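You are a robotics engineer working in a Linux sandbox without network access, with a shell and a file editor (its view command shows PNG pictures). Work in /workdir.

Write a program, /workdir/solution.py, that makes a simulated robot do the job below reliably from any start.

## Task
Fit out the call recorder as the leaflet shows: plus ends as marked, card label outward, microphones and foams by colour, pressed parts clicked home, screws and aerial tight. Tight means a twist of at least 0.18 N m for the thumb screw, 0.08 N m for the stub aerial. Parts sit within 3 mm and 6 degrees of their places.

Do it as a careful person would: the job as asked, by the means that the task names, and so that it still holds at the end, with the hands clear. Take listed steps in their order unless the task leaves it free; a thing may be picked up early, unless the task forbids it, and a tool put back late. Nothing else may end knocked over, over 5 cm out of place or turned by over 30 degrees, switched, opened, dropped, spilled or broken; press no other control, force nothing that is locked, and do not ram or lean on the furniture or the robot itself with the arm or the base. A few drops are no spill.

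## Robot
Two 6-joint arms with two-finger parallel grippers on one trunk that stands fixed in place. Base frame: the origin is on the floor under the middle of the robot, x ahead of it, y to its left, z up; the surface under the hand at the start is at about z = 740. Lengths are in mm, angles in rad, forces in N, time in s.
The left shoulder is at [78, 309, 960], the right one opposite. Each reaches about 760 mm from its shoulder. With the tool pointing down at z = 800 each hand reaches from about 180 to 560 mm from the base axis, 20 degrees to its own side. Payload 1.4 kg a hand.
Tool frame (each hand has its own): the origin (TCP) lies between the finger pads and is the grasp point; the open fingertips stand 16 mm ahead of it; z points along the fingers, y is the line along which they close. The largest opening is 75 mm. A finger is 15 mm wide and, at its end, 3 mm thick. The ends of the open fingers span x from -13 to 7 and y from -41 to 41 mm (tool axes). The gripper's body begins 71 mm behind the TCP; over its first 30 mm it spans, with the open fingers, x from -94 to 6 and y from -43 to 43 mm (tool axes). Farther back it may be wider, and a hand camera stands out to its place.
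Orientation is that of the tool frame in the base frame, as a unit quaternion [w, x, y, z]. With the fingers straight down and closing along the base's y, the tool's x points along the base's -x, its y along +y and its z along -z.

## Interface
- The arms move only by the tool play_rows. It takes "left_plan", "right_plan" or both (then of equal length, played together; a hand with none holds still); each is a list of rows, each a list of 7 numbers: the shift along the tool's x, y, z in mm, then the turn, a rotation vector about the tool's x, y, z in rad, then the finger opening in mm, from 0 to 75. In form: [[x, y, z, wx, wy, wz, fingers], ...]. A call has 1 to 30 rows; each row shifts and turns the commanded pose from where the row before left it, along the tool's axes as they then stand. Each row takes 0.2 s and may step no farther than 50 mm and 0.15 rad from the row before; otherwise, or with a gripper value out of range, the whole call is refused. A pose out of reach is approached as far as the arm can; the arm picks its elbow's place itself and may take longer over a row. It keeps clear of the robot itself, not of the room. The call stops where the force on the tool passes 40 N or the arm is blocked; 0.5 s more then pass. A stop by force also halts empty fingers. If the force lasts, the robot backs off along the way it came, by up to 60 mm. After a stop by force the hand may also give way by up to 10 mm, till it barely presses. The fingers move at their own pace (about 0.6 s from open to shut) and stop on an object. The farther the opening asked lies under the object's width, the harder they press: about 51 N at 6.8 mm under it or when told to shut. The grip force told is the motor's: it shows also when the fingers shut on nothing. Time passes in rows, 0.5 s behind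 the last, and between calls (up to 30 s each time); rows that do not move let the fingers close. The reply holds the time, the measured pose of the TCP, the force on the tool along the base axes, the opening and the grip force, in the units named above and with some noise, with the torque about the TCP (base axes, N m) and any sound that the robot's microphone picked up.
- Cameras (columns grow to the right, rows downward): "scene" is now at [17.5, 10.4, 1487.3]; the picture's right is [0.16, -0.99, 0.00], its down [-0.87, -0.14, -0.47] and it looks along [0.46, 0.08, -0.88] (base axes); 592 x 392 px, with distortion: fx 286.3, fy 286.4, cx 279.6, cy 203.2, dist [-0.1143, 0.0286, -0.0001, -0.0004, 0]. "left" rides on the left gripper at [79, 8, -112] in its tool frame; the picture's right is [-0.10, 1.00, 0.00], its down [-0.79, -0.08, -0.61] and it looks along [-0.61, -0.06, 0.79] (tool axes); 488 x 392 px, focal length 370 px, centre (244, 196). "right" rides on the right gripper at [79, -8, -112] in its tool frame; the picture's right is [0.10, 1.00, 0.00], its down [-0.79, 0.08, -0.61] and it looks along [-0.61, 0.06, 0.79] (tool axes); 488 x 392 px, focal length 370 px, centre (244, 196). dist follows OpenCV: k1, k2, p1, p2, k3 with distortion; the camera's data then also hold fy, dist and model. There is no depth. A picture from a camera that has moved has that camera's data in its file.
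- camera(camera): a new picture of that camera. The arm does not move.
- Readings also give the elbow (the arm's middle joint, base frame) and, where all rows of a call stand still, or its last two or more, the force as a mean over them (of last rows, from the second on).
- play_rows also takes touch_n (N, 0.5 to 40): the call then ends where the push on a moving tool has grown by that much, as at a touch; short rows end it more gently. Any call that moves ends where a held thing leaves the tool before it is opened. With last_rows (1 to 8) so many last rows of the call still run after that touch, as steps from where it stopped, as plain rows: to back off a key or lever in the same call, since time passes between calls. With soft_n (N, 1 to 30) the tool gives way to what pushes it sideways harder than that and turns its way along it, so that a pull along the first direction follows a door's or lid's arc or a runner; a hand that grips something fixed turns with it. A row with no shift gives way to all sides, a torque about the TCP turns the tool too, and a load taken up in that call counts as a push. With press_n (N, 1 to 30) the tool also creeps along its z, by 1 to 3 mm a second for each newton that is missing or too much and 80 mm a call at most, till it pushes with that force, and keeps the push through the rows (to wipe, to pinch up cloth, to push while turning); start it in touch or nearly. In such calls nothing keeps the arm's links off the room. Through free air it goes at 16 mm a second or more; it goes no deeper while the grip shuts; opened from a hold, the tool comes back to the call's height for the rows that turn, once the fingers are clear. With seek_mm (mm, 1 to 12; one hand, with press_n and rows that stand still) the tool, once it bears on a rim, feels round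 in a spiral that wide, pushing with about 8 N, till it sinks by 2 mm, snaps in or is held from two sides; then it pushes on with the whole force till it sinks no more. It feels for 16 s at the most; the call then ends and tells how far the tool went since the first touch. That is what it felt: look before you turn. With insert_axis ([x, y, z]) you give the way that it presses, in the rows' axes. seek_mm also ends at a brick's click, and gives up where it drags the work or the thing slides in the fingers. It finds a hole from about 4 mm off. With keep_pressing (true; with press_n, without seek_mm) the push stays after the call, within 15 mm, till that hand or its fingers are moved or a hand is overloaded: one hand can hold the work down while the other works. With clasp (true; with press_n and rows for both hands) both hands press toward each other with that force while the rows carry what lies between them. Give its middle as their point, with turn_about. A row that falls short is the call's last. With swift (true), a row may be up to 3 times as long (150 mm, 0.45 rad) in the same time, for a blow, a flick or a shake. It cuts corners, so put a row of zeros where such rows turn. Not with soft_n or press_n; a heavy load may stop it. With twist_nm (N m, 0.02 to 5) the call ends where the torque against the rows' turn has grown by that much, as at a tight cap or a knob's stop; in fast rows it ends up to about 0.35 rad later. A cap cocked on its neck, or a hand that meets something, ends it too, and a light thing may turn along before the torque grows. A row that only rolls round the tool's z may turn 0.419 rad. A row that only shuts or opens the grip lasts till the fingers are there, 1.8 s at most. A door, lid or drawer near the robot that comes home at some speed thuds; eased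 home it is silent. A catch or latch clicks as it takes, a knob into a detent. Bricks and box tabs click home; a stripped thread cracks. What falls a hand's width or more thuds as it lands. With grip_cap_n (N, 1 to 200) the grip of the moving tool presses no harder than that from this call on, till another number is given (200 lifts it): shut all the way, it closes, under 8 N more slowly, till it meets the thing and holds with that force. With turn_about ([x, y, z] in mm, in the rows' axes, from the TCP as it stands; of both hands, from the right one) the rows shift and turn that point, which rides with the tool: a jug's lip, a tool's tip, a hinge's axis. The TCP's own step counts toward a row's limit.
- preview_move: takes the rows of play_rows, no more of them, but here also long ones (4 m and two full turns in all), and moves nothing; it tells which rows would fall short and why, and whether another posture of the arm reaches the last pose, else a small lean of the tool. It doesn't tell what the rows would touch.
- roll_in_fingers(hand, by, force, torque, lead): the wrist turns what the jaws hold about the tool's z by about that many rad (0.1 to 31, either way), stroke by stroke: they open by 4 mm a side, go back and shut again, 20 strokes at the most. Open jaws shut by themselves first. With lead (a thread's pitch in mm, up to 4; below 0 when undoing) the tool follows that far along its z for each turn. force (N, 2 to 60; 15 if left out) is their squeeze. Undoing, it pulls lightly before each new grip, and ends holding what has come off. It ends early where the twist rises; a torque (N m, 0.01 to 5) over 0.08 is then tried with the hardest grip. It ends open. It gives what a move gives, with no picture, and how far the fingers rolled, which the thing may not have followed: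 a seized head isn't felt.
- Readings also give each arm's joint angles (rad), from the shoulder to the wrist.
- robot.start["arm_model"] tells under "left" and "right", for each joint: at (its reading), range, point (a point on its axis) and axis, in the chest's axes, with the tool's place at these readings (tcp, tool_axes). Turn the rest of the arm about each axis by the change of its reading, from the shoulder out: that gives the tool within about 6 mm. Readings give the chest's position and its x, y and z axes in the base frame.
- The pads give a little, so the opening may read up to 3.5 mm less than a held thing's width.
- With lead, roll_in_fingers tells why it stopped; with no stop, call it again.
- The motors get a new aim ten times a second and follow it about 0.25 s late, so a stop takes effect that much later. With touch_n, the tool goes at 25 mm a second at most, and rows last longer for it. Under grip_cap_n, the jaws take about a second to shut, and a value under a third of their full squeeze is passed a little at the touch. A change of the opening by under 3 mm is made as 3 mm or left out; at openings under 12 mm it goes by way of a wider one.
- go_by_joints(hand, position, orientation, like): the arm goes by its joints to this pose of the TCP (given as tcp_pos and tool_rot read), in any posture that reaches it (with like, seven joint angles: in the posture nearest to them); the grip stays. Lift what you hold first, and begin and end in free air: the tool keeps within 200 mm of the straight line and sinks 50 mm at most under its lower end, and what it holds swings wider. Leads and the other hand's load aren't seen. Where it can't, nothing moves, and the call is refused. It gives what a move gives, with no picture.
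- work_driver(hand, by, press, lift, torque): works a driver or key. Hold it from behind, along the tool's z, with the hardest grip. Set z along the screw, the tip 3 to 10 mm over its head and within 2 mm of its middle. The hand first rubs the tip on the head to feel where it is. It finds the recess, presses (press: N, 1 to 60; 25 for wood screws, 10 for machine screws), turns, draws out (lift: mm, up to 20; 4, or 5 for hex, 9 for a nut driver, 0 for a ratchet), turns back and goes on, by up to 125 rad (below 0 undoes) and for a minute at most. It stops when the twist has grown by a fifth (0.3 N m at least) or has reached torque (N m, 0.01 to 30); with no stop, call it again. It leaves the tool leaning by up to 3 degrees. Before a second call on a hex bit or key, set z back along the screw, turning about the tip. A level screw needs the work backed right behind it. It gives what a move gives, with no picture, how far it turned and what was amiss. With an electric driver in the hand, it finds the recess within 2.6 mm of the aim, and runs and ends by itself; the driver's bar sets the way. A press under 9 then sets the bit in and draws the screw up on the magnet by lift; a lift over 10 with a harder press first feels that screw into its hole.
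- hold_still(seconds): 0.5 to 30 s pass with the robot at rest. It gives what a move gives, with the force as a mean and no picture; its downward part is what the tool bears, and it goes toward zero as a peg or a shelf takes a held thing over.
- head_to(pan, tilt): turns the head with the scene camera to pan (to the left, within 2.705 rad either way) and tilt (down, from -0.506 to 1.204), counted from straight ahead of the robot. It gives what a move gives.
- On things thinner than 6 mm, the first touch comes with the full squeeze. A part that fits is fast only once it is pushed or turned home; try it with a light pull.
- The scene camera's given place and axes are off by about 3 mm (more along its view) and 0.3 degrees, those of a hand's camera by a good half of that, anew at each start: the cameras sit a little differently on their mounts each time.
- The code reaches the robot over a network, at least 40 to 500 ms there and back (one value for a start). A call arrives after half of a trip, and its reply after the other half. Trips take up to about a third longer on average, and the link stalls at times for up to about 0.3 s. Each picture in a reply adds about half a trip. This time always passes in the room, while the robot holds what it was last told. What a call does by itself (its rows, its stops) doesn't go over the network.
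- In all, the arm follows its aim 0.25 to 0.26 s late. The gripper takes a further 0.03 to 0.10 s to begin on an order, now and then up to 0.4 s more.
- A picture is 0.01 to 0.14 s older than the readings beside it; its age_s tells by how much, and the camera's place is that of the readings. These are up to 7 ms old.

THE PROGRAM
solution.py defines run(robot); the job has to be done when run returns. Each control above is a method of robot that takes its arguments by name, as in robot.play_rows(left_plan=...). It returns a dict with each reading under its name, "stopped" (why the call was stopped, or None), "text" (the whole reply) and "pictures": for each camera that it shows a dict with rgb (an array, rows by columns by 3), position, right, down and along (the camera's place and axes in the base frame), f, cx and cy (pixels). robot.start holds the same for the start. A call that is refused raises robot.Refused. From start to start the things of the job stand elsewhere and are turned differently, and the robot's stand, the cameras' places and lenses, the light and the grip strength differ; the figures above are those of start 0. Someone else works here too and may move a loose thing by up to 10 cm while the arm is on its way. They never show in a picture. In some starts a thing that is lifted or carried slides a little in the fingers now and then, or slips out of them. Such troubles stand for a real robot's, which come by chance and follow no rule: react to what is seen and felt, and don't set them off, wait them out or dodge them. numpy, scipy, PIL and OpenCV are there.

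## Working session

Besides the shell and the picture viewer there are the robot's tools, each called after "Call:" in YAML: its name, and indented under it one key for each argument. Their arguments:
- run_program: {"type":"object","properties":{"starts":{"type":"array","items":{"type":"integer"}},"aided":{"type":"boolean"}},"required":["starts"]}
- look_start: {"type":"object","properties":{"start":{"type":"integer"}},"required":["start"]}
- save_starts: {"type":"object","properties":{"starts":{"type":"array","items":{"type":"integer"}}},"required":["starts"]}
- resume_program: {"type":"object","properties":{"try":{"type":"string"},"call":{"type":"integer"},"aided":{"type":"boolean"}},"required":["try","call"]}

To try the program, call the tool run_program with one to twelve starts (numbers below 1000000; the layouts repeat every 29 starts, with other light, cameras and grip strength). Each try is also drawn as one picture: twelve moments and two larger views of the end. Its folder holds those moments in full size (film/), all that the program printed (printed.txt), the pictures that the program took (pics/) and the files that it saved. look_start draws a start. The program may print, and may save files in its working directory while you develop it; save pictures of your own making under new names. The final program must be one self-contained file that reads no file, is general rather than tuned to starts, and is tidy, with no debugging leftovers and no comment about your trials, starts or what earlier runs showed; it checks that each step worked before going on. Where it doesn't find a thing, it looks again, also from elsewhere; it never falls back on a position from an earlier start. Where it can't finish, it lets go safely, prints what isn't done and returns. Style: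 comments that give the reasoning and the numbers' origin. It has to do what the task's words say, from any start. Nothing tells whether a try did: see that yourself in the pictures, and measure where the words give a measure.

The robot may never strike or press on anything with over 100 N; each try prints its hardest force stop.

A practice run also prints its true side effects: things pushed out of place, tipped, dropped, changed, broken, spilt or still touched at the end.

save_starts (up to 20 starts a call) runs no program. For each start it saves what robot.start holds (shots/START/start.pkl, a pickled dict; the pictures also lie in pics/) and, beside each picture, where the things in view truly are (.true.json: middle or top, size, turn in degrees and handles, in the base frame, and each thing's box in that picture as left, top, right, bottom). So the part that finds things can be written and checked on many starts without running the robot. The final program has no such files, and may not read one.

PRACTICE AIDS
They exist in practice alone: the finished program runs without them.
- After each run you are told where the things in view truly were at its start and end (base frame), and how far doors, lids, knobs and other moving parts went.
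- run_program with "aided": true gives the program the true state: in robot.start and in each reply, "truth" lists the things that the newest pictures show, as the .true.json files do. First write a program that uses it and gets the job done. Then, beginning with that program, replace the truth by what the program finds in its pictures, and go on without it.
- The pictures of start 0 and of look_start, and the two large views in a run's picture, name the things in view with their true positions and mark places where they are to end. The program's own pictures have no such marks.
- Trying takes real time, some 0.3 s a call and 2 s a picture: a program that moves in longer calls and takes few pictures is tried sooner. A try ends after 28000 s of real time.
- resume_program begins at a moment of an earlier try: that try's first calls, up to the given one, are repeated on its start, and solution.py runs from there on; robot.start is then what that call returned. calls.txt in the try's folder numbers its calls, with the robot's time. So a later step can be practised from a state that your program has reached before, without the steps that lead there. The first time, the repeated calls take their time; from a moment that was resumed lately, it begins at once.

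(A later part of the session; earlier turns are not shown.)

```bash
cd /workdir; cat dev/p7_hands.py
```

```text
from p6_plan import *

# ---------------------------------------------------------------- handling
GRASP = np.array([0, 0, 12.0])      # the point between the pads that is aimed


class Trouble(Exception):
    """A step did not come off; the robot looks again and tries anew."""


class Hands:
    """Looking for things, taking them and putting them down."""

    def __init__(self, robot):
        self.robot = robot
        self.world = World(robot)
        self.planner = Planner(self.world)
        self.glances = []       # (point, direction) of the looks taken so far
        self.trying = None      # (body, tool's pose) while a hand goes for something
        self.grips = {}         # the grip in which each arm last took something
        for arm in self.world.arms:
            arm.resync()

    # ------------------------------------------------------------ moving
    def park(self, arm):
        """Out to the side, where the head's camera sees past the arm; a full hand stays over the table."""
        place = (330, 480 * arm.side, 900) if self.world.held(arm) else (130, 560 * arm.side, 1010)
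        q = angles(inv(arm.stand) @ shift(place) @ turn(arm.side * np.arctan2(abs(place[1]) - 300, place[0] - 60) * Z) @ DOWN)
        if np.abs(arm.q - q)[:3].max() > 0.1:
            self.travel(arm, q, rest=0)

    def go(self, arm, path, rest=2):
        if path is None:
            raise Trouble("there is no way for the arm")
        if not arm.follow(path, rest):
            raise Trouble(arm.reply["stopped"])

    def travel(self, arm, goal, rest=2):
        """Goes through free air. One arm works at a time."""
        if goal is None:
            raise Trouble("it is out of reach")
        self.go(arm, next(filter(None, (self.planner.route(arm, goal, room) for room in (25, 10, 3))), None), rest)
        if rest > 1 and np.abs(arm.q - goal).max() > 0.05:
            log("astray", arm.q - goal)
            if not self.world.held(arm):
                arm.resync()
            self.go(arm, [goal], rest)

    def glide(self, arm, T, step=10.0, rest=2):
        self.go(arm, arm.line(T, step), rest)

    def hover(self, stance, body):
        """Brings the open hand over a stance and makes sure that the body is still there."""
        arm, self.trying = stance.arm, (body, stance.tool)
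        self.park(self.world.other(arm))
        arm.grip = 75
        self.travel(arm, arm.solve(stance.raised(HOVER), 0.03))
        self.look(arm, body)
        if not body.sure:
            raise Trouble(f"the {body.name} is not where it was")

    def rise(self, arm, height=HOVER):
        """Draws the hand straight up, as far as the arm can, and away from the trunk."""
        stance = Stance(arm, None, arm.pose, 0, 0)
        stance.up += X * (8 - Obstacles(TRUNK).clearance(moved(arm.pose, PALM), far=8, table=False)) / 20
        self.go(arm, arm.line(stance.raised(height), 7) or arm.line(stance.raised(height / 2), 7)
                or [arm.q - (0, height / 450, 0, 0, 0, 0)], 0)

    def recover(self):
        """After any trouble: notes what has failed or fallen, and raises the hands clear."""
        self.planner.failed += [self.trying] if self.trying else []
        self.trying = None
        for arm in self.world.arms:
            arm.take(self.robot.hold_still(seconds=0.5))
            body = self.world.held(arm)
            if body and not self.gripping(arm, body):
                self.world.lose(body)
                body = None
            arm.load, arm.bias = Z * (body.kind.weight if body else 0), np.zeros(6)
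            if not body and arm.grip < arm.width:
                arm.set_grip(min(arm.width + 10, 75), grip_cap_n=200)
            if arm.pose[2, 3] < TABLE + 130:
                self.rise(arm)

    # ----------------------------------------------------------- looking
    def survey(self):
        """Searches the whole table with the head's camera for the things that are missing."""
        world = self.world
        for arm in world.arms:
            self.park(arm)
        self.robot.head_to(pan=0.0, tilt=HEAD_TILT)
        view = world.look(world.head)
        for body in world.known([world.leaflet]):
            if body.kind.big:
                world.sight(view, body, enough=0.4)
        world.search(view, [b for b in world.things if not b.known and b is not world.card])
        log("survey", view)
        if world.card.unseen is None and world.board.known:
            # The card is too small for this camera, but its holder is at one end of the board.
            clues = Clues(view, world.items(), 1)
            maps, near = clues.maps(CARD), np.c_[square(5) * 3, np.zeros(25)]
            world.board.local = max((world.board.pose @ turn(a * Z) for a in FLIPS), key=lambda T: clues.weigh(
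                CARD, maps, T, apply(T @ HOLDER, CARD.middle) + near)[0].max())
            world.card.put(world.board.pose @ HOLDER, np.r_[1, 1, 0.5, 0.02, 0.02, 0.02], world.board)
        for body in world.things:
            if body.unseen is None:
                body.unseen = np.ones(len(world.spots), bool)

    def inspect(self, point):
        """Looks at a point from 340 mm with a hand's camera, from a new side each time."""
        world, options = self.world, []
        for arm in [a for a in world.arms if world.held(a)] or world.arms:
            ray = arm.mount[:3, :3] @ unit((0, -0.18, 1))       # the fingers hide the picture's lower half
            radial = turn(np.arctan2(*(point - arm.foot[:3, 3])[1::-1]) * Z)
            obstacles, hand = self.planner.obstacles(), self.planner.riders(arm)
            for tilt in (-0.35, 0, 0.3, 0.6):
                for spin in (0, -0.9, 0.9, -1.7, 1.7):
                    R = radial @ turn(-tilt * Y) @ turn(spin * Z) @ DOWN
                    way = apply(R, ray)
                    q = arm.solve(shift(point - apply(R, arm.mount[:3, 3]) - 340 * way) @ R, 0.15)
                    if q is not None and obstacles.clearance(arm.balls(q, hand), far=41) > 40:
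                        stale = sum(max(0.7 - norm(way - w), 0) for p, w in self.glances if norm(p - point) < 60)
                        options.append((2 * way[2] + 2 * stale + 0.15 * norm(q - arm.q), len(options), arm, q, way))
        if not options:
            raise Trouble("there is no place to look from")
        _, _, arm, q, way = min(options)
        self.glances.append((point, way))
        self.park(world.other(arm))
        if not world.held(arm):
            arm.grip = 75
        self.travel(arm, q)
        view = world.look(arm)
        world.review(view)
        log("inspect", arm.name, point, "doubt:", [b.name for b in world.things if not b.sure], view)

    def locate(self):
        """Makes sure of all things: first where each is thought to be, then where
        it was last, then by the head's camera, and at last all over the table."""
        world, looks, surveys = self.world, {}, 0
        for _ in range(80):
            doubtful = [b for b in world.things if not b.sure and b is not world.leaflet]
            body = next((b for b in doubtful if b.known), None) or next((b for b in doubtful if b.unseen.any()), None)
            if body is None:
                return
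            looks[body] = looks.get(body, 0) + 1
            if body.known and looks[body] % 4 == 0:
                world.lose(body)
            elif body.known or (looks[body] == 1 and norm(body.centre) > 100):
                self.inspect(np.r_[body.centre[:2], np.clip(body.centre[2], TABLE, TABLE + 50)])
            elif surveys < 2:
                surveys += 1
                self.survey()
            else:
                left = np.flatnonzero(body.unseen)
                k = left[np.linalg.norm(world.spots[left] - body.centre, axis=1).argmin()]
                body.unseen[k] = False
                self.inspect(world.spots[k])

    def look(self, arm, *bodies, slid=4.0):
        """Takes a picture, and measures the large things and `bodies` in it. A body that
        should show well and doesn't is in doubt. Returns which of them were found."""
        world = self.world
        view = world.look(arm)
        shares, found = world.shares(view), {}
        for body in world.known([world.leaflet]):
            if body in bodies:
                found[body] = world.sight(view, body, slid if shares[body] > 0.1 and not body.fitted else 0)
                body.sure &= bool(found[body] or body.fitted or body.parent is arm or shares[body] < 0.3)
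            elif body.kind.big and shares[body] > 0.05:
                world.sight(view, body, enough=0.45)
        log("look", arm.name, [(b.name, round(found.get(b, -1), 2), round(shares.get(b, -1), 2)) for b in bodies], view)
        return [bool(found.get(b)) for b in bodies]

    # ------------------------------------------------------------ taking
    def follow_up(self, body, stance):
        """The stance like this one, now that the body's pose is known better."""
        swivels = (0, -0.25, 0.25, -0.5, 0.5) if stance.swivel else (0,)
        stances = self.planner.stances(stance.arm, body, body.pose, stance.grip, self.planner.obstacles([body]),
                                       swivels=swivels, strict=False)
        if not stances:
            raise Trouble("there is no room for the hand")
        return min(stances, key=lambda s: s.cost + 4 * norm(gap(s.tool, stance.tool)[3:]))

    def approach(self, body, stance):
        """Brings the open fingers round a body, looking twice on the way."""
        arm = stance.arm
        self.hover(stance, body)
        stance = self.follow_up(body, stance)
        arm.grip = stance.opening
        if norm(gap(arm.pose, stance.raised(HOVER)) * (1, 1, 1, 60, 60, 60)) > 12:
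            self.travel(arm, arm.solve(stance.raised(HOVER), 0.03), rest=1)
        # The hand trails its command by up to 7 mm, so it is trimmed before it has less room than that.
        hand, obstacles = hand_balls(stance.opening), self.planner.obstacles()
        top = max([h + 7 for h in (14, 21, 28, 35) if obstacles.clearance(moved(stance.raised(h), hand), table=False) < 7] + [14])
        self.glide(arm, stance.raised(max(top, 25)))
        self.look(arm, body)
        body.sure = True
        stance = self.follow_up(body, stance)
        for height in np.linspace(top, 0, 1 + int(np.ceil(top / 15))):
            if height < max(top, 25):
                self.glide(arm, stance.raised(max(height, 1)), 4)
            miss = arm.trim(GRASP, stance.raised(height), (1.8, 3, 0.04, 0.04) if height else (1.5, 1.5, 0.04, 0.04))
            if miss > 2.5:
                log("at grip", height, gap(stance.tool, arm.pose))
                raise Trouble(f"the fingers did not get round the {body.name}")
        log("at grip", top, gap(stance.tool, arm.pose))
        return stance

    def gripping(self, arm, body, width=None):
        """Whether the fingers press on something, if need be of this width. Their pads give by up to 3.5 mm."""
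        force = arm.reply[arm.name + "_grip_force"]
        if body.kind.dented:
            return force > 0.6
        return force > 5 and arm.width > 0.4 and (width is None or -5 < arm.width - width < 3)

    def shut(self, body, stance, force=200):
        # A foam is only dented, with some 2 N, so that its bore stays open.
        arm, width = stance.arm, stance.grip.width
        arm.set_grip(width - 7 if body.kind.dented else 0, grip_cap_n=force)
        log("shut", arm.width, arm.reply[arm.name + "_grip_force"])
        if not self.gripping(arm, body, width):
            body.sure = False
            raise Trouble(f"the fingers shut to {arm.width:.1f} mm on the {body.name}")

    def take(self, body, stance):
        stance = self.approach(body, stance)
        arm = stance.arm
        self.shut(body, stance)
        local = inv(arm.pose) @ body.pose
        if not body.kind.big:
            # The pads have turned and centred it between them.
            due = inv(stance.grip.pose)
            axis = due[:3, 2] if abs(due[1, 2]) > 0.9 else local[:3, 2] * (1, 0, 1)
            pivot = apply(stance.grip.pose, (-1, 0, 9)) * Z
            local = frame(due[:3, 0], axis, apply(local, pivot) * (1, 0, 1)) @ shift(-pivot)
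        body.put(arm.pose @ local, self.world.freedom(body, True) * (1.5, 10, 1, 3, 0.6, 1.5), arm)
        self.grips[arm], self.trying = stance.grip, None
        return stance

    def lift(self, stance):
        arm = stance.arm
        body = self.world.held(arm)
        arm.load, arm.load_at = Z * body.kind.weight, apply(body.local, body.kind.middle)
        self.glide(arm, stance.raised(HOVER), 6, 1)
        log("lifted", gap(stance.raised(HOVER), arm.pose))

    def placing(self, arm, goals):
        """The best stance to put the held body at one of the goals, as it now lies in the hand."""
        body = self.world.held(arm)
        grip, obstacles = Grip(inv(body.local), self.grips[arm].width), self.planner.obstacles([body])
        stances = [s for goal in goals for s in self.planner.stances(arm, body, goal, grip, obstacles, True, strict=False)]
        return min(stances, key=lambda s: s.cost, default=None)

    def relax(self, arm):
        """Takes the lead for a load or a push off the joints, so that the hand doesn't jump when it opens."""
        arm.load = np.zeros(3)
        arm.step([], np.zeros(0))

    def let_go(self, arm, opening, parent=None):
        """Opens, draws back and looks how the body has come to rest."""
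        body = self.world.held(arm)
        self.relax(arm)
        pose = body.pose
        arm.set_grip(opening)
        body.put(pose, np.zeros(6), parent)
        self.world.belief.loosen(body.slot, self.world.freedom(body) * 2 + (0, 0, 1.5, 0.01, 0.01, 0))
        self.draw_back(arm, body)

    def draw_back(self, arm, body):
        self.trying = None
        self.rise(arm)
        arm.grip = 75
        arm.play([arm.aim] * 3)
        body.sure = self.look(arm, *[b for b in (body.parent, body) if b])[-1]

    def set_down(self, arm, goal):
        """Puts the held body on the table."""
        body, stance = self.world.held(arm), self.placing(arm, [goal])
        if stance is None:
            raise Trouble(f"the {body.name} can't be put there")
        there = stance.tool @ body.local
        self.travel(arm, arm.solve(stance.raised(HOVER), 0.03))
        self.look(arm, body)
        stance.tool = there @ inv(body.local)
        self.glide(arm, stance.raised(10), 8, 1)
        self.glide(arm, stance.raised(-1), 3)
        log("down", gap(stance.tool, arm.pose), arm.reply[arm.name + "_force"])
        high = apply(body.pose, body.kind.mesh.points)[:, 2].min() - apply(there, body.kind.mesh.points)[:, 2].min()
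        if high > 1:
            arm.dip(apply(body.local, body.kind.middle), high + 1)
        self.let_go(arm, stance.opening)

    def drag(self, body):
        """Draws a body that no grip can take over the table, with the shut fingertips."""
        plan = self.planner.rake(body)
        if plan:
            self.hover(plan[0], body)
            plan = self.planner.rake(body)
        if plan is None:
            raise Trouble(f"the {body.name} is out of reach")
        stance, way = plan
        arm, before = stance.arm, body.centre
        log("drag", body.name, arm.name, stance.cost, way, stance.tool[:3, 2], stance.tool[:3, 0], apply(stance.tool, FINGERTIP) - before, truth_line(body))
        self.park(self.world.other(arm))
        arm.grip = 0
        self.travel(arm, arm.solve(stance.raised(HOVER)))
        self.glide(arm, stance.raised(8), 8)
        arm.trim(FINGERTIP, stance.raised(8), (2, 3, 0.05, 0.05), 4)
        self.glide(arm, stance.tool, 4, 0)
        # The soft wrist needs a lead both for the push and for the pull, which is about half of push and weight.
        push = min(2 + 2 * body.kind.weight, 8)
        path, arm.load_at = arm.line(shift(way) @ stance.tool, 4), FINGERTIP
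        for arm.load, part in ((-Z * push / 2, [arm.q]), (-Z * push, [arm.q]), (unit(way) * (push + body.kind.weight) / 2 - Z * push, path)):
            self.go(arm, part, 1)
            log(" dragging", apply(arm.pose, FINGERTIP) - before, arm.reply[arm.name + "_force"])
        self.relax(arm)
        body.put(shift(way * 0.7) @ body.pose, self.world.freedom(body) * norm(way) / 4)
        self.draw_back(arm, body)
        log("dragged", body.sure, body.centre - before, truth_line(body))
        body.sure = False       # it may have rolled on, or stayed behind
```

```bash
cd /workdir; cat dev/p8_job.py
```

```text
from p7_hands import *

# --------------------------------------------------------------------- job
SQUEEZE = 25.0      # N. At this grip the pads slip on a screw's head at about 0.4 N m, so no thread is stripped.


class Place:
    """Where a part goes on its host. It first meets the host `entry` mm over that place,
    finds its way in from `capture` mm aside, and then rests `loose` mm over it till it
    is pushed (with `push` N at most) or turned (to `torque` N m)."""

    def __init__(self, name, parts, host, local, entry, capture, loose, push=0.0, clicks=False, torque=0.0):
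        self.name, self.parts, self.host, self.local = name, parts, host, local
        self.entry, self.capture, self.loose = entry, capture, loose
        self.push, self.clicks, self.torque = push, clicks, torque
        self.kind, self.part = parts[0].kind, None      # part: the one that is fitted here
        self.lead = self.kind.middle if self.kind is CELL else np.zeros(3)      # the point that is aimed
        self.misses = 0         # how often the held part has not gone in
        self.felt = 0           # how well the hand has felt it go home; 2 is enough

    @property
    def pose(self):
        return self.host.pose @ self.local

    def goals(self):
        """Both ends of the drier are alike."""
        flips = (0, np.pi) if self.kind is DRIER else (0,)
        return [self.pose @ about(self.kind.middle, np.r_[0, 0, 0, a, 0, 0]) for a in flips]

    def miss(self, part):
        """How far a part is from here sideways and upward, and by what angle."""
        way = part.centre - apply(self.pose, self.kind.middle)
        if self.kind.turns:
            return norm(way[:2]), way[2], norm(gap(self.pose, part.pose)[3:])
        return norm(way[:2]), way[2], min(np.arccos(np.clip(goal[:3, 2] @ part.pose[:3, 2], -1, 1)) for goal in self.goals())

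    def holds(self, part):
        """Whether a part rests in the mouth of this place."""
        aside, high, angle = self.miss(part)
        if self.kind.big:
            return aside < 4 and high < self.loose + 2 and angle < 0.04
        return aside < 6 + 10 * angle and -6 < high < self.loose + 5 and angle < 0.25


class Job(Hands):
    """Fits out the recorder."""

    def __init__(self, robot):
        super().__init__(robot)
        w = self.world
        # In the leaflet's order. A push fit takes 25 N at most.
        self.places = [Place("cell", w.cells, w.case, shift(*xy, 22) @ turn(HALF * Y) @ shift(-CELL.middle), 18, 2, 8, 32, True)
                       for xy in CRADLES]
        self.places += [Place("card", [w.card], w.case, shift(*SLOT, FLOOR), 14, 0.8, 1.5, 32, True),
                        Place("drier", [w.drier], w.case, shift(*RING, FLOOR), 9, 1.2, 0, 8),
                        Place("lid", [w.lid], w.case, shift(0, BOSSES[0][1], RIM - 6), 6, 1.2, 0, 12)]
        self.places += [Place("thumb screw", w.screws, w.lid, shift(x, 0, 0), 23, 1.6, 5.7, torque=0.18) for x, _ in BOSSES]
        self.places += [Place("aerial", [w.aerial], w.case, shift(*STUD, DECK), 9, 1.4, 3, torque=0.08)]
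        self.places += [Place(c + " microphone", [w.microphones[c]], w.case, shift(*xy, DECK - 12), 12, 1.8, 2, 32, True)
                        for c, xy in SOCKETS.items()]
        self.places += [Place(c + " foam", [w.foams[c]], w.case, shift(*xy, 70.5), 23, 2.2, 1.5, 32, True) for c, xy in SOCKETS.items()]

    # ---------------------------------------------------------- planning
    def puts(self, part, goals, keys):
        """Of the (arm, grip) in `keys`, those that can put a part at a goal, with their costs."""
        obstacles, out = self.planner.obstacles([part]), {}
        for arm, grip in keys:
            costs = [s.cost for goal in goals for s in self.planner.stances(arm, part, goal, grip, obstacles, placing=True)]
            if costs:
                out[arm, grip] = min(costs)
        return out

    def direct(self, part, place, takes):
        """(cost, stance) of the best way to take a part and fit it in one go, or None."""
        puts = self.puts(part, place.goals(), [key for key in takes if key[1].fits])
        return min(((takes[key].cost + cost, takes[key]) for key, cost in puts.items()), key=lambda t: t[0], default=None)

    def stops(self, part, tilts, avoid=()):
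        """Poses on the table, at these tilts, where a part may be laid down for a while; best first, with their costs."""
        world, kind = self.world, part.kind
        obstacles, reach = self.planner.obstacles([part], extra=avoid), min(kind.size, 60)
        spots = np.mgrid[280:580:40, -440:441:40, TABLE:TABLE + 1].reshape(3, -1).T
        room = obstacles.distances(np.c_[spots + 12 * Z, np.full(len(spots), reach)], far=60, table=False)
        room = np.minimum(room, world.inside(spots) - reach - 40)       # round things may roll
        far = np.max([np.linalg.norm((spots - arm.foot[:3, 3])[:, :2], axis=1) for arm in world.arms], 0)
        cost = np.maximum(far - 480, 0) / 60 + 30 / np.maximum(room, 1)
        for k, tilt in itertools.product([k for k in np.argsort(cost) if room[k] > 12], tilts):
            lying = turn(tilt * Y) @ shift(-kind.middle)
            lying[2, 3] -= apply(lying, kind.mesh.points)[:, 2].min()
            for yaw in np.arange(8) * np.pi / 4 if tilt or kind.turns else [0]:
                pose = shift(spots[k]) @ turn(yaw * Z) @ lying
                balls = moved(pose, kind.balls)
                if not kind.big or min(obstacles.clearance(balls, table=False), world.inside(balls).min() - 20) > 15:
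                    yield cost[k], pose

    def relay(self, part, takes, place=None, avoid=()):
        """Lays a part down elsewhere, if can be where it can then be taken straight to its place."""
        planner, obstacles = self.planner, self.planner.obstacles([part])
        ends = self.puts(part, place.goals(), [(a, g) for a in self.world.arms for g in GRIPS[part.kind] if g.fits]) if place else {}
        starts, finals, options = sorted(takes, key=lambda key: takes[key].cost), sorted(ends, key=ends.get), []
        tilts = {part.kind.tilts[0], min(part.kind.tilts, key=lambda tilt: abs(np.cos(tilt) - part.pose[2, 2]))}
        for cost, pose in itertools.islice(self.stops(part, tilts, avoid), 300):
            puts = ((takes[a, g], s) for a, g in starts[:20] for s in planner.stances(a, part, pose, g, obstacles, placing=True))
            for take, put in itertools.islice(puts, 1):
                onward = (s.cost + ends[a, g] for a, g in finals for s in planner.stances(a, part, pose, g, obstacles)[:1])
                options.append((cost + take.cost + put.cost + min(itertools.islice(onward, 4), default=100 * bool(place)), take, pose))
            if sum(o[0] < 100 for o in options) > 12 or len(options) > 80:
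                break
        if not options:
            return self.drag(part)
        _, stance, pose = min(options, key=lambda o: o[0])
        log("relay", part.name, stance.arm.name, round(_, 1), pose[:3, 3], pose[:3, 2])
        self.lift(self.take(part, stance))
        self.set_down(stance.arm, pose)

    def put_aside(self, arm):
        """Lays down whatever a hand holds: as it rests, or else aslant, so that it tips over the last bit."""
        body = self.world.held(arm)
        for tilt in body.kind.tilts + ([-0.15, 0.15] if body.kind.big else [1.2, 1.9, 0.8, 2.3, 0.4, 2.7]):
            for _, pose in itertools.islice(self.stops(body, [tilt]), 300):
                if self.placing(arm, [pose]):
                    return self.set_down(arm, pose)
        raise Trouble(f"there is nowhere to put the {body.name}")

    def fetch(self, parts, place):
        """Takes one of these parts in a grip that will fit it, or brings one nearer to that."""
        takes = {p: self.planner.takes(p) for p in parts}
        plans = [(*plan, p) for p in parts for plan in [self.direct(p, place, takes[p])] if plan]
        if plans:
            cost, stance, part = min(plans, key=lambda plan: plan[0])
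            log("=====", place.name, part.name, stance.arm.name, round(cost, 1), stance.tool[:3, 2], truth_line(part))
            place.misses = place.felt = 0
            return self.lift(self.take(part, stance))
        part = max(parts, key=lambda p: len(takes[p]))
        if part is self.world.card:
            return self.place_case()
        return self.relay(part, takes[part], place) if takes[part] else self.drag(part)

    # ------------------------------------------------------------ the case
    def awkwardness(self, pose):
        """What speaks against working on the case at this pose: each place has to be
        in reach of an upright hand, best of the one on whose side its part lies."""
        world, cost = self.world, 0.0
        feet = np.array([arm.foot[:2, 3] for arm in world.arms])
        for place in self.places:
            if place.part is None:
                local = place.local if place.host is world.case else self.places[6].local @ place.local
                far = np.linalg.norm(apply(pose @ local, place.lead)[:2] - feet, axis=1)
                near = np.linalg.norm(np.mean([p.centre[:2] for p in place.parts], 0) - feet, axis=1).argmin()
                limit = 470 if place.torque else 490
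                cost += max(far.min() - limit, 0) / 3 + np.clip(far[near] - limit, 0, 60) / 150
        return cost

    def card_cost(self, pose, takes):
        """The card can't be laid down, so with the case at this pose one of its `takes` has to fit it."""
        goal, trunk = pose @ self.places[4].local, Obstacles(TRUNK)
        return min((0.4 * (take.cost + put.cost) - 2 for (arm, grip), take in takes.items() for put in
                    self.planner.stances(arm, self.world.card, goal, grip, trunk, placing=True)), default=20 * bool(takes))

    def place_case(self):
        """One step toward having the case within reach. Returns whether it is there."""
        world, planner, case = self.world, self.planner, self.world.case
        small = [b for b in world.known() if not b.kind.big and not b.rides(case) and b.parent is None]
        large = planner.obstacles([case] + small + [b for b in world.known() if b.rides(case)])
        corners = np.array([(x, y, 0) for x in (-115, 115) for y in (-81, 81)])
        rim = np.array([(*(a + (b - a) * t)[:2], 8, 3) for a, b in zip(corners[[0, 1, 3, 2]], corners[[1, 3, 2, 0]])
                        for t in np.arange(0, 1, 0.1)])

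        def outlook(pose):
            own = Obstacles([slab((-115, 115), (-81, 81), (0, 60))])
            blocking = [b for b in small if own.clearance(moved(inv(pose) @ b.pose, b.kind.balls), table=False) < 22]
            return self.awkwardness(pose), large.clearance(moved(pose, rim), far=70, table=False), blocking

        options = []
        for x, y, yaw in np.mgrid[310:480:20, -200:201:25, 0:6.28:np.pi / 12].reshape(3, -1).T:
            pose = shift(x, y, TABLE) @ turn(yaw * Z)
            if world.inside(apply(pose, corners)).min() > 25 and self.awkwardness(pose) < 5:
                cost, room, blocking = outlook(pose)
                if room > 14:
                    options.append((cost + 20 / room + 1.2 * len(blocking) + 1, len(options), pose, blocking))
        cards = planner.takes(world.card) if world.card.known and not world.card.fitted else {}
        staying = self.awkwardness(case.pose) + self.card_cost(case.pose, cards)
        log("case: staying", staying, "best", [round(o[0], 1) for o in sorted(options)[:3]])
        if not options or staying < min(options)[0] + 1:
            return True
        takes, best = planner.takes(case), None
        for cost, _, pose, blocking in sorted(options)[:200]:
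            if best and cost > best[0] - 1.5:
                break
            cost += self.card_cost(pose, cards)
            obstacles = planner.obstacles([case] + blocking)
            for (arm, grip), take in sorted(takes.items(), key=lambda t: t[1].cost)[:12]:
                for put in planner.stances(arm, case, pose, grip, obstacles, placing=True)[:1]:
                    total = cost + 0.4 * (take.cost + put.cost)
                    if best is None or total < best[0]:
                        best = total, take, pose, blocking
        if staying < (best[0] - 1.5 if best else 8):
            return True
        if best is None:
            self.drag(case)
            return False
        _, take, pose, blocking = best
        log("case to", pose[:2, 3], yaw_of(pose), take.arm.name, take.grip.width, take.tool[:3, 2], [b.name for b in blocking])
        if blocking:
            self.relay(blocking[0], planner.takes(blocking[0]), avoid=[(pose @ shift(0, 0, 25), np.array([125, 91, 25]), False)])
        else:
            self.lift(self.take(case, take))
            self.set_down(take.arm, pose)
        return False

    # ------------------------------------------------------------- fitting
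    def seat(self, arm, place):
        """Lowers the held part into the mouth of its place. Returns the stance."""
        world, part, stance = self.world, self.world.held(arm), self.placing(arm, place.goals())
        place.misses += 1
        if stance is None:
            place.misses += 3
            raise Trouble(f"the {part.name} lies badly in the hand")
        spin = inv(place.pose) @ stance.tool @ part.local       # how the part will be turned in its place
        lead, hosts = apply(inv(spin), place.lead), [world.case] + [place.host] * (place.host is not world.case)

        def tool(height, aside=(0, 0)):
            return shift(*aside, height) @ place.pose @ spin @ inv(part.local)

        def over():
            return apply(part.pose, lead) - apply(place.pose, place.lead)

        # The lid comes down a little away from the deck, whose top is 12 mm over the rim.
        shy, clear = (-3 * world.case.pose[:2, 1], 12) if part is world.lid else ((0, 0), place.entry)
        self.park(world.other(arm))
        self.travel(arm, arm.solve(tool(clear + 30, shy), 0.03))
        self.look(arm, *hosts, part)
        if not (self.gripping(arm, part) and world.case.sure):
            raise Trouble(f"the {part.name} or the case is not where it was")
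        self.glide(arm, tool(clear + 14, shy), 8, 0)
        self.glide(arm, tool(clear + 6, shy), 3)
        self.look(arm, *hosts, part, slid=1.5)
        log("in hand", gap(inv(self.grips[arm].pose), part.local), errs(world, [*hosts, part]))
        tip, yaw = apply(part.local, lead), 0.005 if part.kind.big else 0.02 if part.kind.turns or part.kind is CELL else 0.2
        within = (max(0.35 * place.capture, 0.4), 1.8, 0.012 if part.kind.big else 0.03, yaw)
        inside = max(place.entry - 4.5, (place.entry + place.loose) / 2)

        # The pictures leave some doubt of where the mouth is. Each try goes for
        # the likeliest spot, and one that fails makes those round it unlikely.
        point = apply(part.pose, lead)
        A = (part.motion(point) - place.host.motion(point))[:2]
        doubt, spots = 2 * A @ world.belief.cov @ A.T + np.eye(2), square(31) * 6
        chance = np.exp(-0.5 * (spots @ np.linalg.inv(doubt) * spots).sum(1)) + 0.01
        near = np.linalg.norm(spots[:, None] - spots, axis=-1) < place.capture
        for _ in range(12):
            if part is world.lid and over()[2] > 11:
                arm.trim(tip, tool(17, shy), (1.2, 2.5, *within[2:]), 4)
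                self.glide(arm, tool(8.5, shy), 3)
            aside, drift = spots[(near @ chance).argmax()], arm.arc(tip)[0][:2]
            height = min(place.entry + 4.5, 9) if part is world.lid else place.entry + 4.5
            arm.trim(tip, tool(height, aside - drift * (height - place.entry)), within, drift=drift)
            aside = over()[:2] + drift * (over()[2] - place.entry)
            for _ in range(2):
                if over()[2] > inside:
                    arm.dip(tip, over()[2] - inside + 4.5)      # on a rim, that presses with some 3 N
            log("hop", aside, "->", over(), arm.reply[arm.name + "_force"], np.sqrt(np.diag(doubt)))
            if over()[2] < inside:
                break
            chance[np.linalg.norm(spots - aside, axis=1) < place.capture] *= 0.15
            arm.dip(tip, over()[2] - height)
        else:
            raise Trouble(f"the {part.name} did not find its way in")
        aside = (aside + over()[:2]) / 2
        self.glide(arm, tool(place.loose - 4, aside), 3)
        log("glided", over(), arm.reply[arm.name + "_force"])
        if over()[2] > place.loose + 2.5:
            self.press(arm, tip, 6)
        if over()[2] > place.loose + 3.5:
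            raise Trouble(f"the {part.name} stuck {over()[2]:.0f} mm over its place")
        return stance

    def press(self, arm, tip, most):
        """Pushes straight down at `tip`, harder and harder, till there is a click."""
        start, arm.load = arm.pose, np.zeros(3)
        for force in np.linspace(0, most, 1 + int(np.ceil(most / 6)))[1:]:
            q = arm.solve(shift(0, 0, (arm.pose - start)[2, 3]) @ start, 0.02)
            q = arm.q.copy() if q is None else q
            arm.bear(tip, q, force + np.array([-4, -2, -1, 0, 0]))
            log("bear", force, (arm.pose - start)[:3, 3], arm.reply[arm.name + "_force"], arm.reply["stopped"], self.peek(arm))
            if arm.reply["stopped"] or "snap" in arm.heard:
                break
        arm.bear(tip, arm.q.copy(), force * np.array([0.6, 0.3, 0, 0]))

    def peek(self, arm):  # DEV
        pass  # DEV

    def press_home(self, arm, place):
        """Presses the held part home. A click tells that it is; so do two full pushes, should the click go unheard."""
        self.press(arm, apply(self.world.held(arm).local, place.lead), place.push)
        place.felt += 2 if "snap" in arm.heard else 1

    def tamp(self, part, place):
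        """Pushes a foam down with the fingertips on its top; in a grip it would pinch the microphone."""
        grip, obstacles = Grip(shift(0, 0, part.kind.length) @ DOWN @ shift(-FINGERTIP), 0), self.planner.obstacles([part])
        stance = min((s for arm in self.world.arms for s in self.planner.stances(arm, part, part.pose, grip, obstacles)),
                     key=lambda s: s.cost, default=None)
        if stance is None:
            raise Trouble(f"the hand can't stand over the {part.name}")
        self.hover(stance, part)
        stance = self.follow_up(part, stance)
        arm, arm.grip, arm.heard = stance.arm, 8, ""
        self.glide(arm, stance.raised(7), 6)
        arm.trim(FINGERTIP, stance.raised(7), (1.2, 3, 0.03, 0.2), 5)
        self.glide(arm, stance.tool, 4, 0)
        self.press(arm, FINGERTIP, place.push)
        place.felt += 2 if "snap" in arm.heard else 1
        part.put(place.pose, (1, 1, 3, 0.03, 0.03, 0), place.host)
        self.draw_back(arm, part)

    def sweep(self, arm, part, pose, grip):
        """The longest run of stances, 15 degrees apart, through which a hand can turn clockwise."""
        stances = sorted(self.planner.stances(arm, part, pose, grip, self.planner.obstacles([part])),
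                         key=lambda s: -arm.solve(s.tool)[5])
        breaks = [k + 1 for k, (a, b) in enumerate(zip(stances, stances[1:])) if norm(gap(a.tool, b.tool)[3:]) > 0.3]
        return max(np.split(np.array(stances, object), breaks), key=len)

    def tighten(self, part, place):
        """Turns a screw or the aerial, stroke by stroke, till it is tight. Both have a pitch of 1 mm."""
        high = np.clip(place.miss(part)[1], 0, place.loose)
        part.put(shift(0, 0, high) @ place.pose, (0.7, 0.7, 1.5, 0.02, 0.02, 0), place.host)
        run = max((self.sweep(arm, part, part.pose, grip) for arm in self.world.arms
                   for grip in GRIPS[part.kind] if grip.pose[2, 2] < -0.99), key=len)
        if len(run) < 4:
            raise Trouble(f"there is no room to turn the {part.name}")
        arm, grip, opening = run[0].arm, run[0].grip, min(s.opening for s in run)
        first, axis = inv(place.pose) @ run[0].tool, inv(grip.pose)[:3, 3]
        self.approach(part, run[0])
        span, squeeze = (len(run) - 1) * np.pi / 12, SQUEEZE
        log("strokes of", span, arm.name, opening, truth_line(part))
        for stroke in range(int(9 * 2 * np.pi / span)):
            sunk = min(stroke * span / (2 * np.pi), high)
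            start = shift(0, 0, -sunk) @ place.pose @ first
            path = [arm.solve(start @ about(axis, np.r_[0, 0, 0, 0, 0, a]), 0.02) for a in np.arange(0, span, 0.115)]
            path = [q for q in path if q is not None]
            self.go(arm, [q for q in path[::-1] if q[5] > arm.q[5]] or path[:1], 1)
            arm.trim(GRASP, arm.frames(path[0])[-1], (1.2, 2, 0.03, 0.1), 4)
            self.shut(part, run[0], squeeze)
            arm.load, arm.load_at = -3 * Z, GRASP       # a light push starts the thread
            self.go(arm, path, 0)
            # The wrist's friction reads as about 0.05 N m.
            twist = abs(arm.reply[arm.name + "_torque"][2]) - 0.05
            log(" stroke", stroke, round(twist, 2), gap(arm.frames(path[-1])[-1], arm.pose), arm.reply[arm.name + "_force"], arm.width, self.peek(arm))
            self.relax(arm)
            arm.set_grip(opening, grip_cap_n=200)
            if twist > 1.4 * place.torque:
                place.felt, sunk = 2, min(sunk + span / (2 * np.pi), high)
                break
            if twist > 0.7 * place.torque:
                squeeze *= 1.25
        part.put(shift(0, 0, high - sunk) @ place.pose, (0.7, 0.7, 1.5, 0.02, 0.02, 0), place.host)
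        self.draw_back(arm, part)

    def fit(self, arm, place):
        """Sets the held part into its place, and presses it home if the hand stands upright."""
        part, arm.heard = self.world.held(arm), ""
        stance = self.seat(arm, place)
        if place.push and not part.kind.dented and arm.pose[2, 2] < -0.95:
            self.press_home(arm, place)
        place.felt += 2 * ("snap" in arm.heard)
        self.let_go(arm, stance.opening, place.host)

    def finish(self, part, place):
        """Brings home a part that rests in the mouth of its place."""
        if place.torque:
            return self.tighten(part, place)
        if part.kind.dented:
            return self.tamp(part, place)
        upright = [s for s in self.planner.takes(part).values() if s.tool[2, 2] < -0.95 and s.grip.fits]
        if not upright:
            raise Trouble(f"the hand can't stand over the {part.name}")
        stance = self.take(part, min(upright, key=lambda s: s.cost + 30 * s.tool[2, 2]))
        stance.arm.heard = ""
        self.press_home(stance.arm, place)
        self.let_go(stance.arm, stance.opening, place.host)

    def check(self, part, place):
        """Counts a part as fitted if it both felt and looks so. Where only the
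        pictures can tell, they must have shown it, and within narrower bounds."""
        aside, high, angle = place.miss(part)
        if place.clicks or place.torque:
            home = place.felt >= 2 and aside < 6 and -6 < high < 4.5 and angle < 0.2
        else:
            home = part.sure and aside < 3 and -4 < high < 2.5 and angle < (0.025 if part.kind.big else 0.11)
        log("check", part.name, home, place.felt, part.sure, np.array([aside, high, angle]), truth_line(part), truth_line(self.world.case))
        if home:
            part.put(part.pose if part.kind.big else place.pose, np.repeat([0.3, 0.002], 3), place.host)
            part.sure = part.fitted = True
            place.part = part

    def advance(self, place):
        """One step toward having a part fitted at this place. Returns whether it is."""
        world = self.world
        self.locate()
        arm = next((a for a in world.arms if world.held(a)), None)
        parts = [p for p in place.parts if p.known and not p.fitted]
        if not (parts and world.case.known):
            raise Trouble(f"no {place.name} or no case is to be seen")
        part = world.held(arm) if arm else next((p for p in parts if place.holds(p)), None)
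        if arm and (part not in parts or (place.misses > 2 and part is not world.card)):
            self.put_aside(arm)         # a new grip may do better, but a card can't be taken off the table
        elif arm:
            self.fit(arm, place)
            self.check(part, place)
        elif part:
            self.finish(part, place)
            self.check(part, place)
        elif self.awkwardness(world.case.pose) < 8 or self.place_case():
            self.fetch(parts, place)
        return place.part is not None

    def persist(self, step, tries):
        """Repeats a step till it tells that it is done."""
        troubled = False
        for _ in range(tries):
            try:
                if troubled:
                    self.recover()
                troubled = False
                if step():
                    return True
            except (Trouble, self.robot.Refused) as trouble:
                print("Trying again:", trouble)
                troubled = True
        return False

    def tidy(self):
        """Empties both hands and takes them out of the way."""
        self.recover()
        for arm in self.world.arms:
            if self.world.held(arm):
                self.put_aside(arm)
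            self.park(arm)
        return True

    def work(self):
        self.survey()
        self.persist(lambda: self.locate() or self.place_case(), 12)
        # Each step builds on those before it, so the work ends at one that can't be done.
        for place in self.places:
            if not self.persist(lambda: self.advance(place), 24):
                break
        self.persist(self.tidy, 4)
        undone = [place.name for place in self.places if place.part is None]
        print("Not fitted: " + ", ".join(undone) if undone else "The recorder is fitted out.")
```

```bash
cd /workdir; cat dev/hx.py dev/drv_full.py dev/rv.py /tmp/t1.py dev/ed.py; cat solution.py; ls runs | tail -12
```

```text
"""dev harness: logging, overlays, recording, state for resuming"""
import pickle,sys,os,time,traceback,io
import p8_job,p2_models,p6_plan
from p8_job import *
from tw import draw,truth_of,NAMES
np.set_printoptions(precision=2,suppress=True,linewidth=220)
class Rec:
    def __init__(s,robot): s.r=robot;s.start=robot.start;s.Refused=robot.Refused;s.n=0;s.t=robot.start.get('t',0);s.truth=robot.start.get('truth');s.last=''
    def __getattr__(s,name):
        def f(**k):
            s.n+=1;s.last=name;out=getattr(s.r,name)(**k);s.t=out.get('t',s.t)
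            if out.get('truth'): s.truth=out['truth']
            for line in out.get('text','').split('\n'):
                if any(w in line.lower() for w in('sound','heard','click','thud','stopped','crack','out of reach')) and 'stopped: None' not in line: log('   >>',line[:200])
            return out
        return f
G={}
def log(*a):
    R=G['R'];a=list(a)
    for k,x in enumerate(a):
        if isinstance(x,View):
            os.makedirs('ov',exist_ok=True);name=f'ov/{R.n:04d}.jpg';a[k]=name
            cv2.imwrite(name,draw(G['w'],x,2)[:,:,::-1],[cv2.IMWRITE_JPEG_QUALITY,80])
            w=G['w'];pickle.dump(dict(raw=cv2.imencode('.png',np.clip(x.raw,0,255).astype(np.uint8))[1],gain=w.gains[x.carrier],f=x.f,centre=x.centre,pose=x.pose,cam=x.carrier.name,widths=[m.width for m in w.arms],mounts=[m.mount for m in w.arms],things={b.name:b.pose for b in w.known()},truth=R.truth),open(name[:-3]+'pkl','wb'))
        elif isinstance(x,(float,np.floating)): a[k]=round(float(x),2)
    print(f'[{R.n} {R.t:.0f}]',*a,file=G['f'],flush=True)
KINDS=[CASE,LID,LEAFLET,CARD,BLOCK,BOARD,CELL,DRIER,SCREW,AERIAL,*MICROPHONES.values(),*FOAMS.values()]
class P(pickle.Pickler):
    def persistent_id(s,o):
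        if isinstance(o,Rec): return 'R'
        if isinstance(o,Kind): return KINDS.index(o)
class U(pickle.Unpickler):
    def persistent_load(s,i): return G['R'] if i=='R' else KINDS[i]
def dump(job):
    os.makedirs('state',exist_ok=True)
    P(open(f"state/{G['R'].n:04d}.pkl",'wb')).dump(job)
def patch():
    for m in list(sys.modules.values()):
        if getattr(m,'__name__','').startswith('p') and getattr(m,'__file__','') and '/workdir/dev' in m.__file__ and hasattr(m,'log'):
            m.log=log;m.errs=errs;m.truth_line=truth_line;m.print=lambda *a:log('!!',*a)
    if not hasattr(Job,'_advance'):
        Job._advance=Job.advance;Job.advance=lambda s,p:(dump(s),log('advance',p.name),s._advance(p))[2]
def attach(robot,cls,state=None):
    R=G['R']=Rec(robot);G['f']=open('log.txt','w');patch()
    h=U(open(state,'rb')).load() if state else cls(R)
    G['w']=h.world;return h
def load(state):
    G['R']=Rec.__new__(Rec);G['R'].__dict__.update(n=0,t=0,truth=None);h=U(open(state,'rb')).load();G['w']=h.world;return h
def errs(w,bodies=None):
    T=G['R'].truth or []
    return ' '.join(f"{b.name}:{(b.centre-t['centre']).round(1)}" for b in bodies or w.known() for t in [truth_of(b,T)] if t)
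def truth_line(b):
    t=truth_of(b,G['R'].truth or [])
    return t and f"{t['centre']} yaw {t['yaw']} tilt {t['tilt']}"
def summary(h):
    print('t',round(G['R'].t),'calls',G['R'].n,'undone',[p.name for p in h.places if p.part is None])
import sys; sys.path.insert(0,'/workdir/dev')
from hx import *
def run(robot):
    h=attach(robot,Job)
    h.work();summary(h)
"""dev: rebuild saved views"""
from hx import *
import glob
from sheet import sheet
def view_of(run,n):
    d=glob.glob('/workdir/runs/'+run+'*')[0]
    have=[int(os.path.basename(p)[:4]) for p in glob.glob(d+'/ov/*.pkl')];n=min(have,key=lambda k:abs(k-n))
    P=pickle.load(open(f'{d}/ov/{n:04d}.pkl','rb'))
    v=View(cv2.imdecode(P['raw'],1).astype(np.float32),P['f'],P['centre'],P['pose']);v.develop(P['gain'])
    if P['cam']!='head':
        k=int(P['cam']=='right');v.robot=[(m,inv(P['mounts'][k])@T) for m,T in hand_meshes(1-2*k,P['widths'][k])];P['tool']=P['pose']@inv(P['mounts'][k])
    return v,P
KIND=dict(case=CASE,lid=LID,board=BOARD,block=BLOCK,leaflet=LEAFLET,cell=CELL,aerial=AERIAL,screw=SCREW,card=CARD,drier=DRIER)
def kind_of(name):
    a=name.split();return KIND.get(a[0]) or (FOAMS if a[1]=='foam' else MICROPHONES)[a[0]]
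def show(v,items,crop=110,sc=3):
    im=cv2.resize((255*np.clip(v.rgb/230,0,1)**.8).astype(np.uint8),None,fx=sc,fy=sc,interpolation=cv2.INTER_CUBIC)
    o=Outline(v,items,0);o.search(3);ww=o.match(np.zeros(o.count),.8)[1]
    for uv,k in zip(o.uv,ww):
        u,w=np.rint((uv+.5)*sc-.5).astype(int);im[max(w,0):w+2,max(u,0):u+2]=(0,255,255) if k>.5 else (255,0,255)
    c=np.clip(o.uv.mean(0),crop/2,v.size-crop/2)*sc;a=(c-crop*sc/2).astype(int)
    return im[a[1]:a[1]+crop*sc,a[0]:a[0]+crop*sc].copy()
def tryfit(v,P,name,pose,spread,axes=None):
    k=kind_of(name);others=[(kind_of(n).mesh,T) for n,T in P['things'].items() if n!=name];c=apply(pose,k.middle)
    L=np.eye(6)
    if axes is not None: L[:3,:3]=L[3:,3:]=axes[:3,:3]
    r=fit(v,[(k.mesh,pose)],others,c,L@np.diag(np.square(spread))@L.T+np.diag([.2,.2,.2,1e-4,1e-4,1e-4]))
    if r is None: return None
    T=about(c,r[0])@pose
    return r[1],r[3],T,[(k.mesh,T)]+others,L.T@r[0]
from rv import *
ims=[]
for run,n,name in [('021_start38',827,'screw 2'),('021_start38',837,'screw 2'),('021_start38',841,'screw 2'),('021_start38',1069,'screw 1'),('021_start38',858,'screw 2'),('021_start38',1150,'screw 1'),('021_start34',892,'screw 1'),('021_start34',895,'screw 1'),('021_start34',931,'screw 1'),('021_start34',944,'screw 1'),('021_start34',963,'screw 1'),('021_start34',977,'screw 1'),('021_start30',372,'screw 1'),('021_start30',386,'screw 1'),('021_start30',398,'screw 1'),('021_start30',548,'screw 1'),('021_start45',947,'screw 1'),('021_start45',743,'screw 2'),('021_start38',908,'screw 2'),('021_start38',895,'screw 2')]:
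    v,P=view_of(run,n);T=P['things'][name];res=[]
    for G_ in (T,T@SCREW.twin):
        r=tryfit(v,P,name,G_,[3,3,3,.12,.12,.12])
        if r: res.append(r)
    print(run,n,[(round(r[0],2),r[1],round((r[0]-.35)*r[1])) for r in res])
    b=max(res,key=lambda r:(r[0]-.35)*r[1]);ims.append(show(v,b[3],130,2))
sheet(ims,'/workdir/tmp/a.png',5,1)
"""dev: tiny edit helper"""
class F:
    def __init__(s,name): s.n='/workdir/dev/'+name;s.s=open(s.n).read()
    def rep(s,a,b):
        assert s.s.count(a)==1,(s.s.count(a),a)
        s.s=s.s.replace(a,b);return s
    def cut(s,a,b,new):
        i=s.s.index(a);j=s.s.index(b,i);s.s=s.s[:i]+new+s.s[j:];return s
    def save(s): open(s.n,'w').write(s.s)
import sys; sys.path.insert(0,'/workdir/dev')
from hx import *
import hx
def run(robot):
    h=attach(robot,Job,'/workdir/runs/019_start30/state/0200.pkl');w=h.world;R=hx.G['R']
    h.trying=None;h.planner.failed=[]
    for a in w.arms: a.robot=R
    def tr(b): return np.array(truth_of(b,R.truth)['centre'])
    for c in ('red','yellow'):
      try:
        foam,mic=w.foams[c],w.microphones[c]
        place=Place(c+' foam',[foam],w.case,shift(*SOCKETS[c],70.5),23,2.2,1.5,32,True)
        takes=h.planner.takes(foam);cost,st=h.direct(foam,place,takes);arm=st.arm
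        st=h.approach(foam,st)
        def grip(dent,st):
            arm.set_grip(31.8-dent);arm.play([arm.aim]*3)
            log('GRIP',dent,arm.width,arm.reply[arm.name+'_grip_force'],arm.reply['stopped'])
            local=inv(arm.pose)@foam.pose;due=inv(st.grip.pose);pivot=apply(st.grip.pose,(-1,0,9))*Z
            local=frame(due[:3,0],local[:3,2]*(1,0,1),apply(local,pivot)*(1,0,1))@shift(-pivot)
            foam.put(arm.pose@local,w.freedom(foam,True)*(1,10,1,3,.3,1.5),arm);h.grips[arm]=st.grip
        def report(tag):
            v=w.look(arm)
            log(tag,'over',foam.pose[:3,3]-place.pose[:3,3],'true',tr(foam)-tr(mic)-(0,0,28),'tilt',truth_of(foam,R.truth)['tilt'],arm.reply[arm.name+'_force'],arm.width,arm.reply[arm.name+'_grip_force'],v)
        grip(2.0,st);h.lift(st);report('lifted')
        stance=h.placing(arm,place.goals());spin=inv(place.pose)@stance.tool@foam.local
        def tool(height,aside=(0,0)): return shift(*aside,height)@place.pose@spin@inv(foam.local)
        h.travel(arm,arm.solve(tool(53),.03));h.look(arm,w.case);h.glide(arm,tool(37),8,0);h.glide(arm,tool(29),3);h.look(arm,w.case);report('above')
        def attempt(aside,depth):
            tip=foam.local[:3,3];drift=arm.arc(tip)[0][:2]
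            arm.trim(tip,tool(26,np.array(aside)-drift*4),(.6,1.5,.03,.2),drift=drift)
            arm.dip(tip,(foam.pose-place.pose)[2,3]-20)
            at=(foam.pose-place.pose)[:2,3]
            h.glide(arm,tool(23-depth,aside),2);report(f'TRY {aside}')
        def release():
            pose=foam.pose;arm.set_grip(45);arm.play([arm.aim]*3);foam.put(place.pose,np.ones(6)*[.5,.5,1,.01,.01,0],w.case);report('released')
        attempt((0,0),8)
        h.glide(arm,tool(4),3);report('deep');release()
        for dent,aside in ((3.5,(0,0)),(2,(0,2)),(2,(2,0)),(5,(0,0)),(2,(-3,0)),(2,(0,-3))) if c=='red' else ((3,(0,0)),(3,(1.5,0)),(3,(0,1.5)),(6.5,(0,0)),(1,(0,0))):
            if abs(tr(foam)[2]-830)>2: log('gone');break
            T=place.pose@spin@st.grip.pose if False else tool(0)@np.eye(4)
            T=shift(0,0,1)@place.pose@spin@st.grip.pose
            h.glide(arm,T,3);arm.trim(GRASP,T,(1,1.5,.03,.1))
            foam.put(shift(0,0,1)@place.pose,np.ones(6)*[.5,.5,1,.01,.01,0],w.case)
            grip(dent,st);spin=inv(place.pose)@foam.pose;spin[:3,3]=0
            h.glide(arm,tool(30),3);report('raised')
            attempt(aside,7)
            if any(aside):
                h.glide(arm,tool(28,aside),3);attempt((0,0),12)
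            release()
      except (Trouble,R.Refused) as e: log('!!',e)
      h.recover()
018_start45
018_start55
019_start30
019_start43
019_start45
019_start55
020_start30
021_start30
021_start34
021_start38
021_start45
022_start30
```

```bash
cd /workdir/dev; PYTHONPATH=.:$PYTHONPATH python /tmp/t1.py
```

```text
021_start38 827 [(0.64, 228, 65), (0.36, 238, 2)]
021_start38 837 [(0.49, 242, 33), (0.43, 232, 19)]
021_start38 841 [(0.55, 216, 42), (0.4, 227, 11)]
021_start38 1069 [(0.39, 214, 9), (0.3, 192, -9)]
021_start38 858 [(0.43, 144, 12), (0.3, 259, -13)]
021_start38 1150 [(0.41, 116, 7), (0.33, 200, -3)]
021_start34 892 [(0.29, 243, -16), (0.59, 176, 43)]
021_start34 895 [(0.31, 257, -11), (0.61, 183, 48)]
021_start34 931 [(0.45, 234, 23), (0.7, 213, 74)]
021_start34 944 [(0.28, 212, -14), (0.57, 204, 45)]
021_start34 963 [(0.65, 117, 35), (0.6, 212, 53)]
021_start34 977 [(0.58, 105, 25), (0.6, 215, 55)]
021_start30 372 [(0.74, 133, 52), (0.38, 253, 9)]
021_start30 386 [(0.81, 103, 48), (0.34, 210, -3)]
021_start30 398 [(0.77, 121, 50), (0.41, 226, 13)]
021_start30 548 [(0.79, 120, 53), (0.43, 224, 18)]
021_start45 947 [(0.64, 209, 62), (0.45, 198, 20)]
021_start45 743 [(0.76, 174, 72), (0.21, 172, -24)]
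021_start38 908 [(0.68, 98, 32), (0.29, 218, -13)]
021_start38 895 [(0.71, 179, 64), (0.36, 249, 2)]
```

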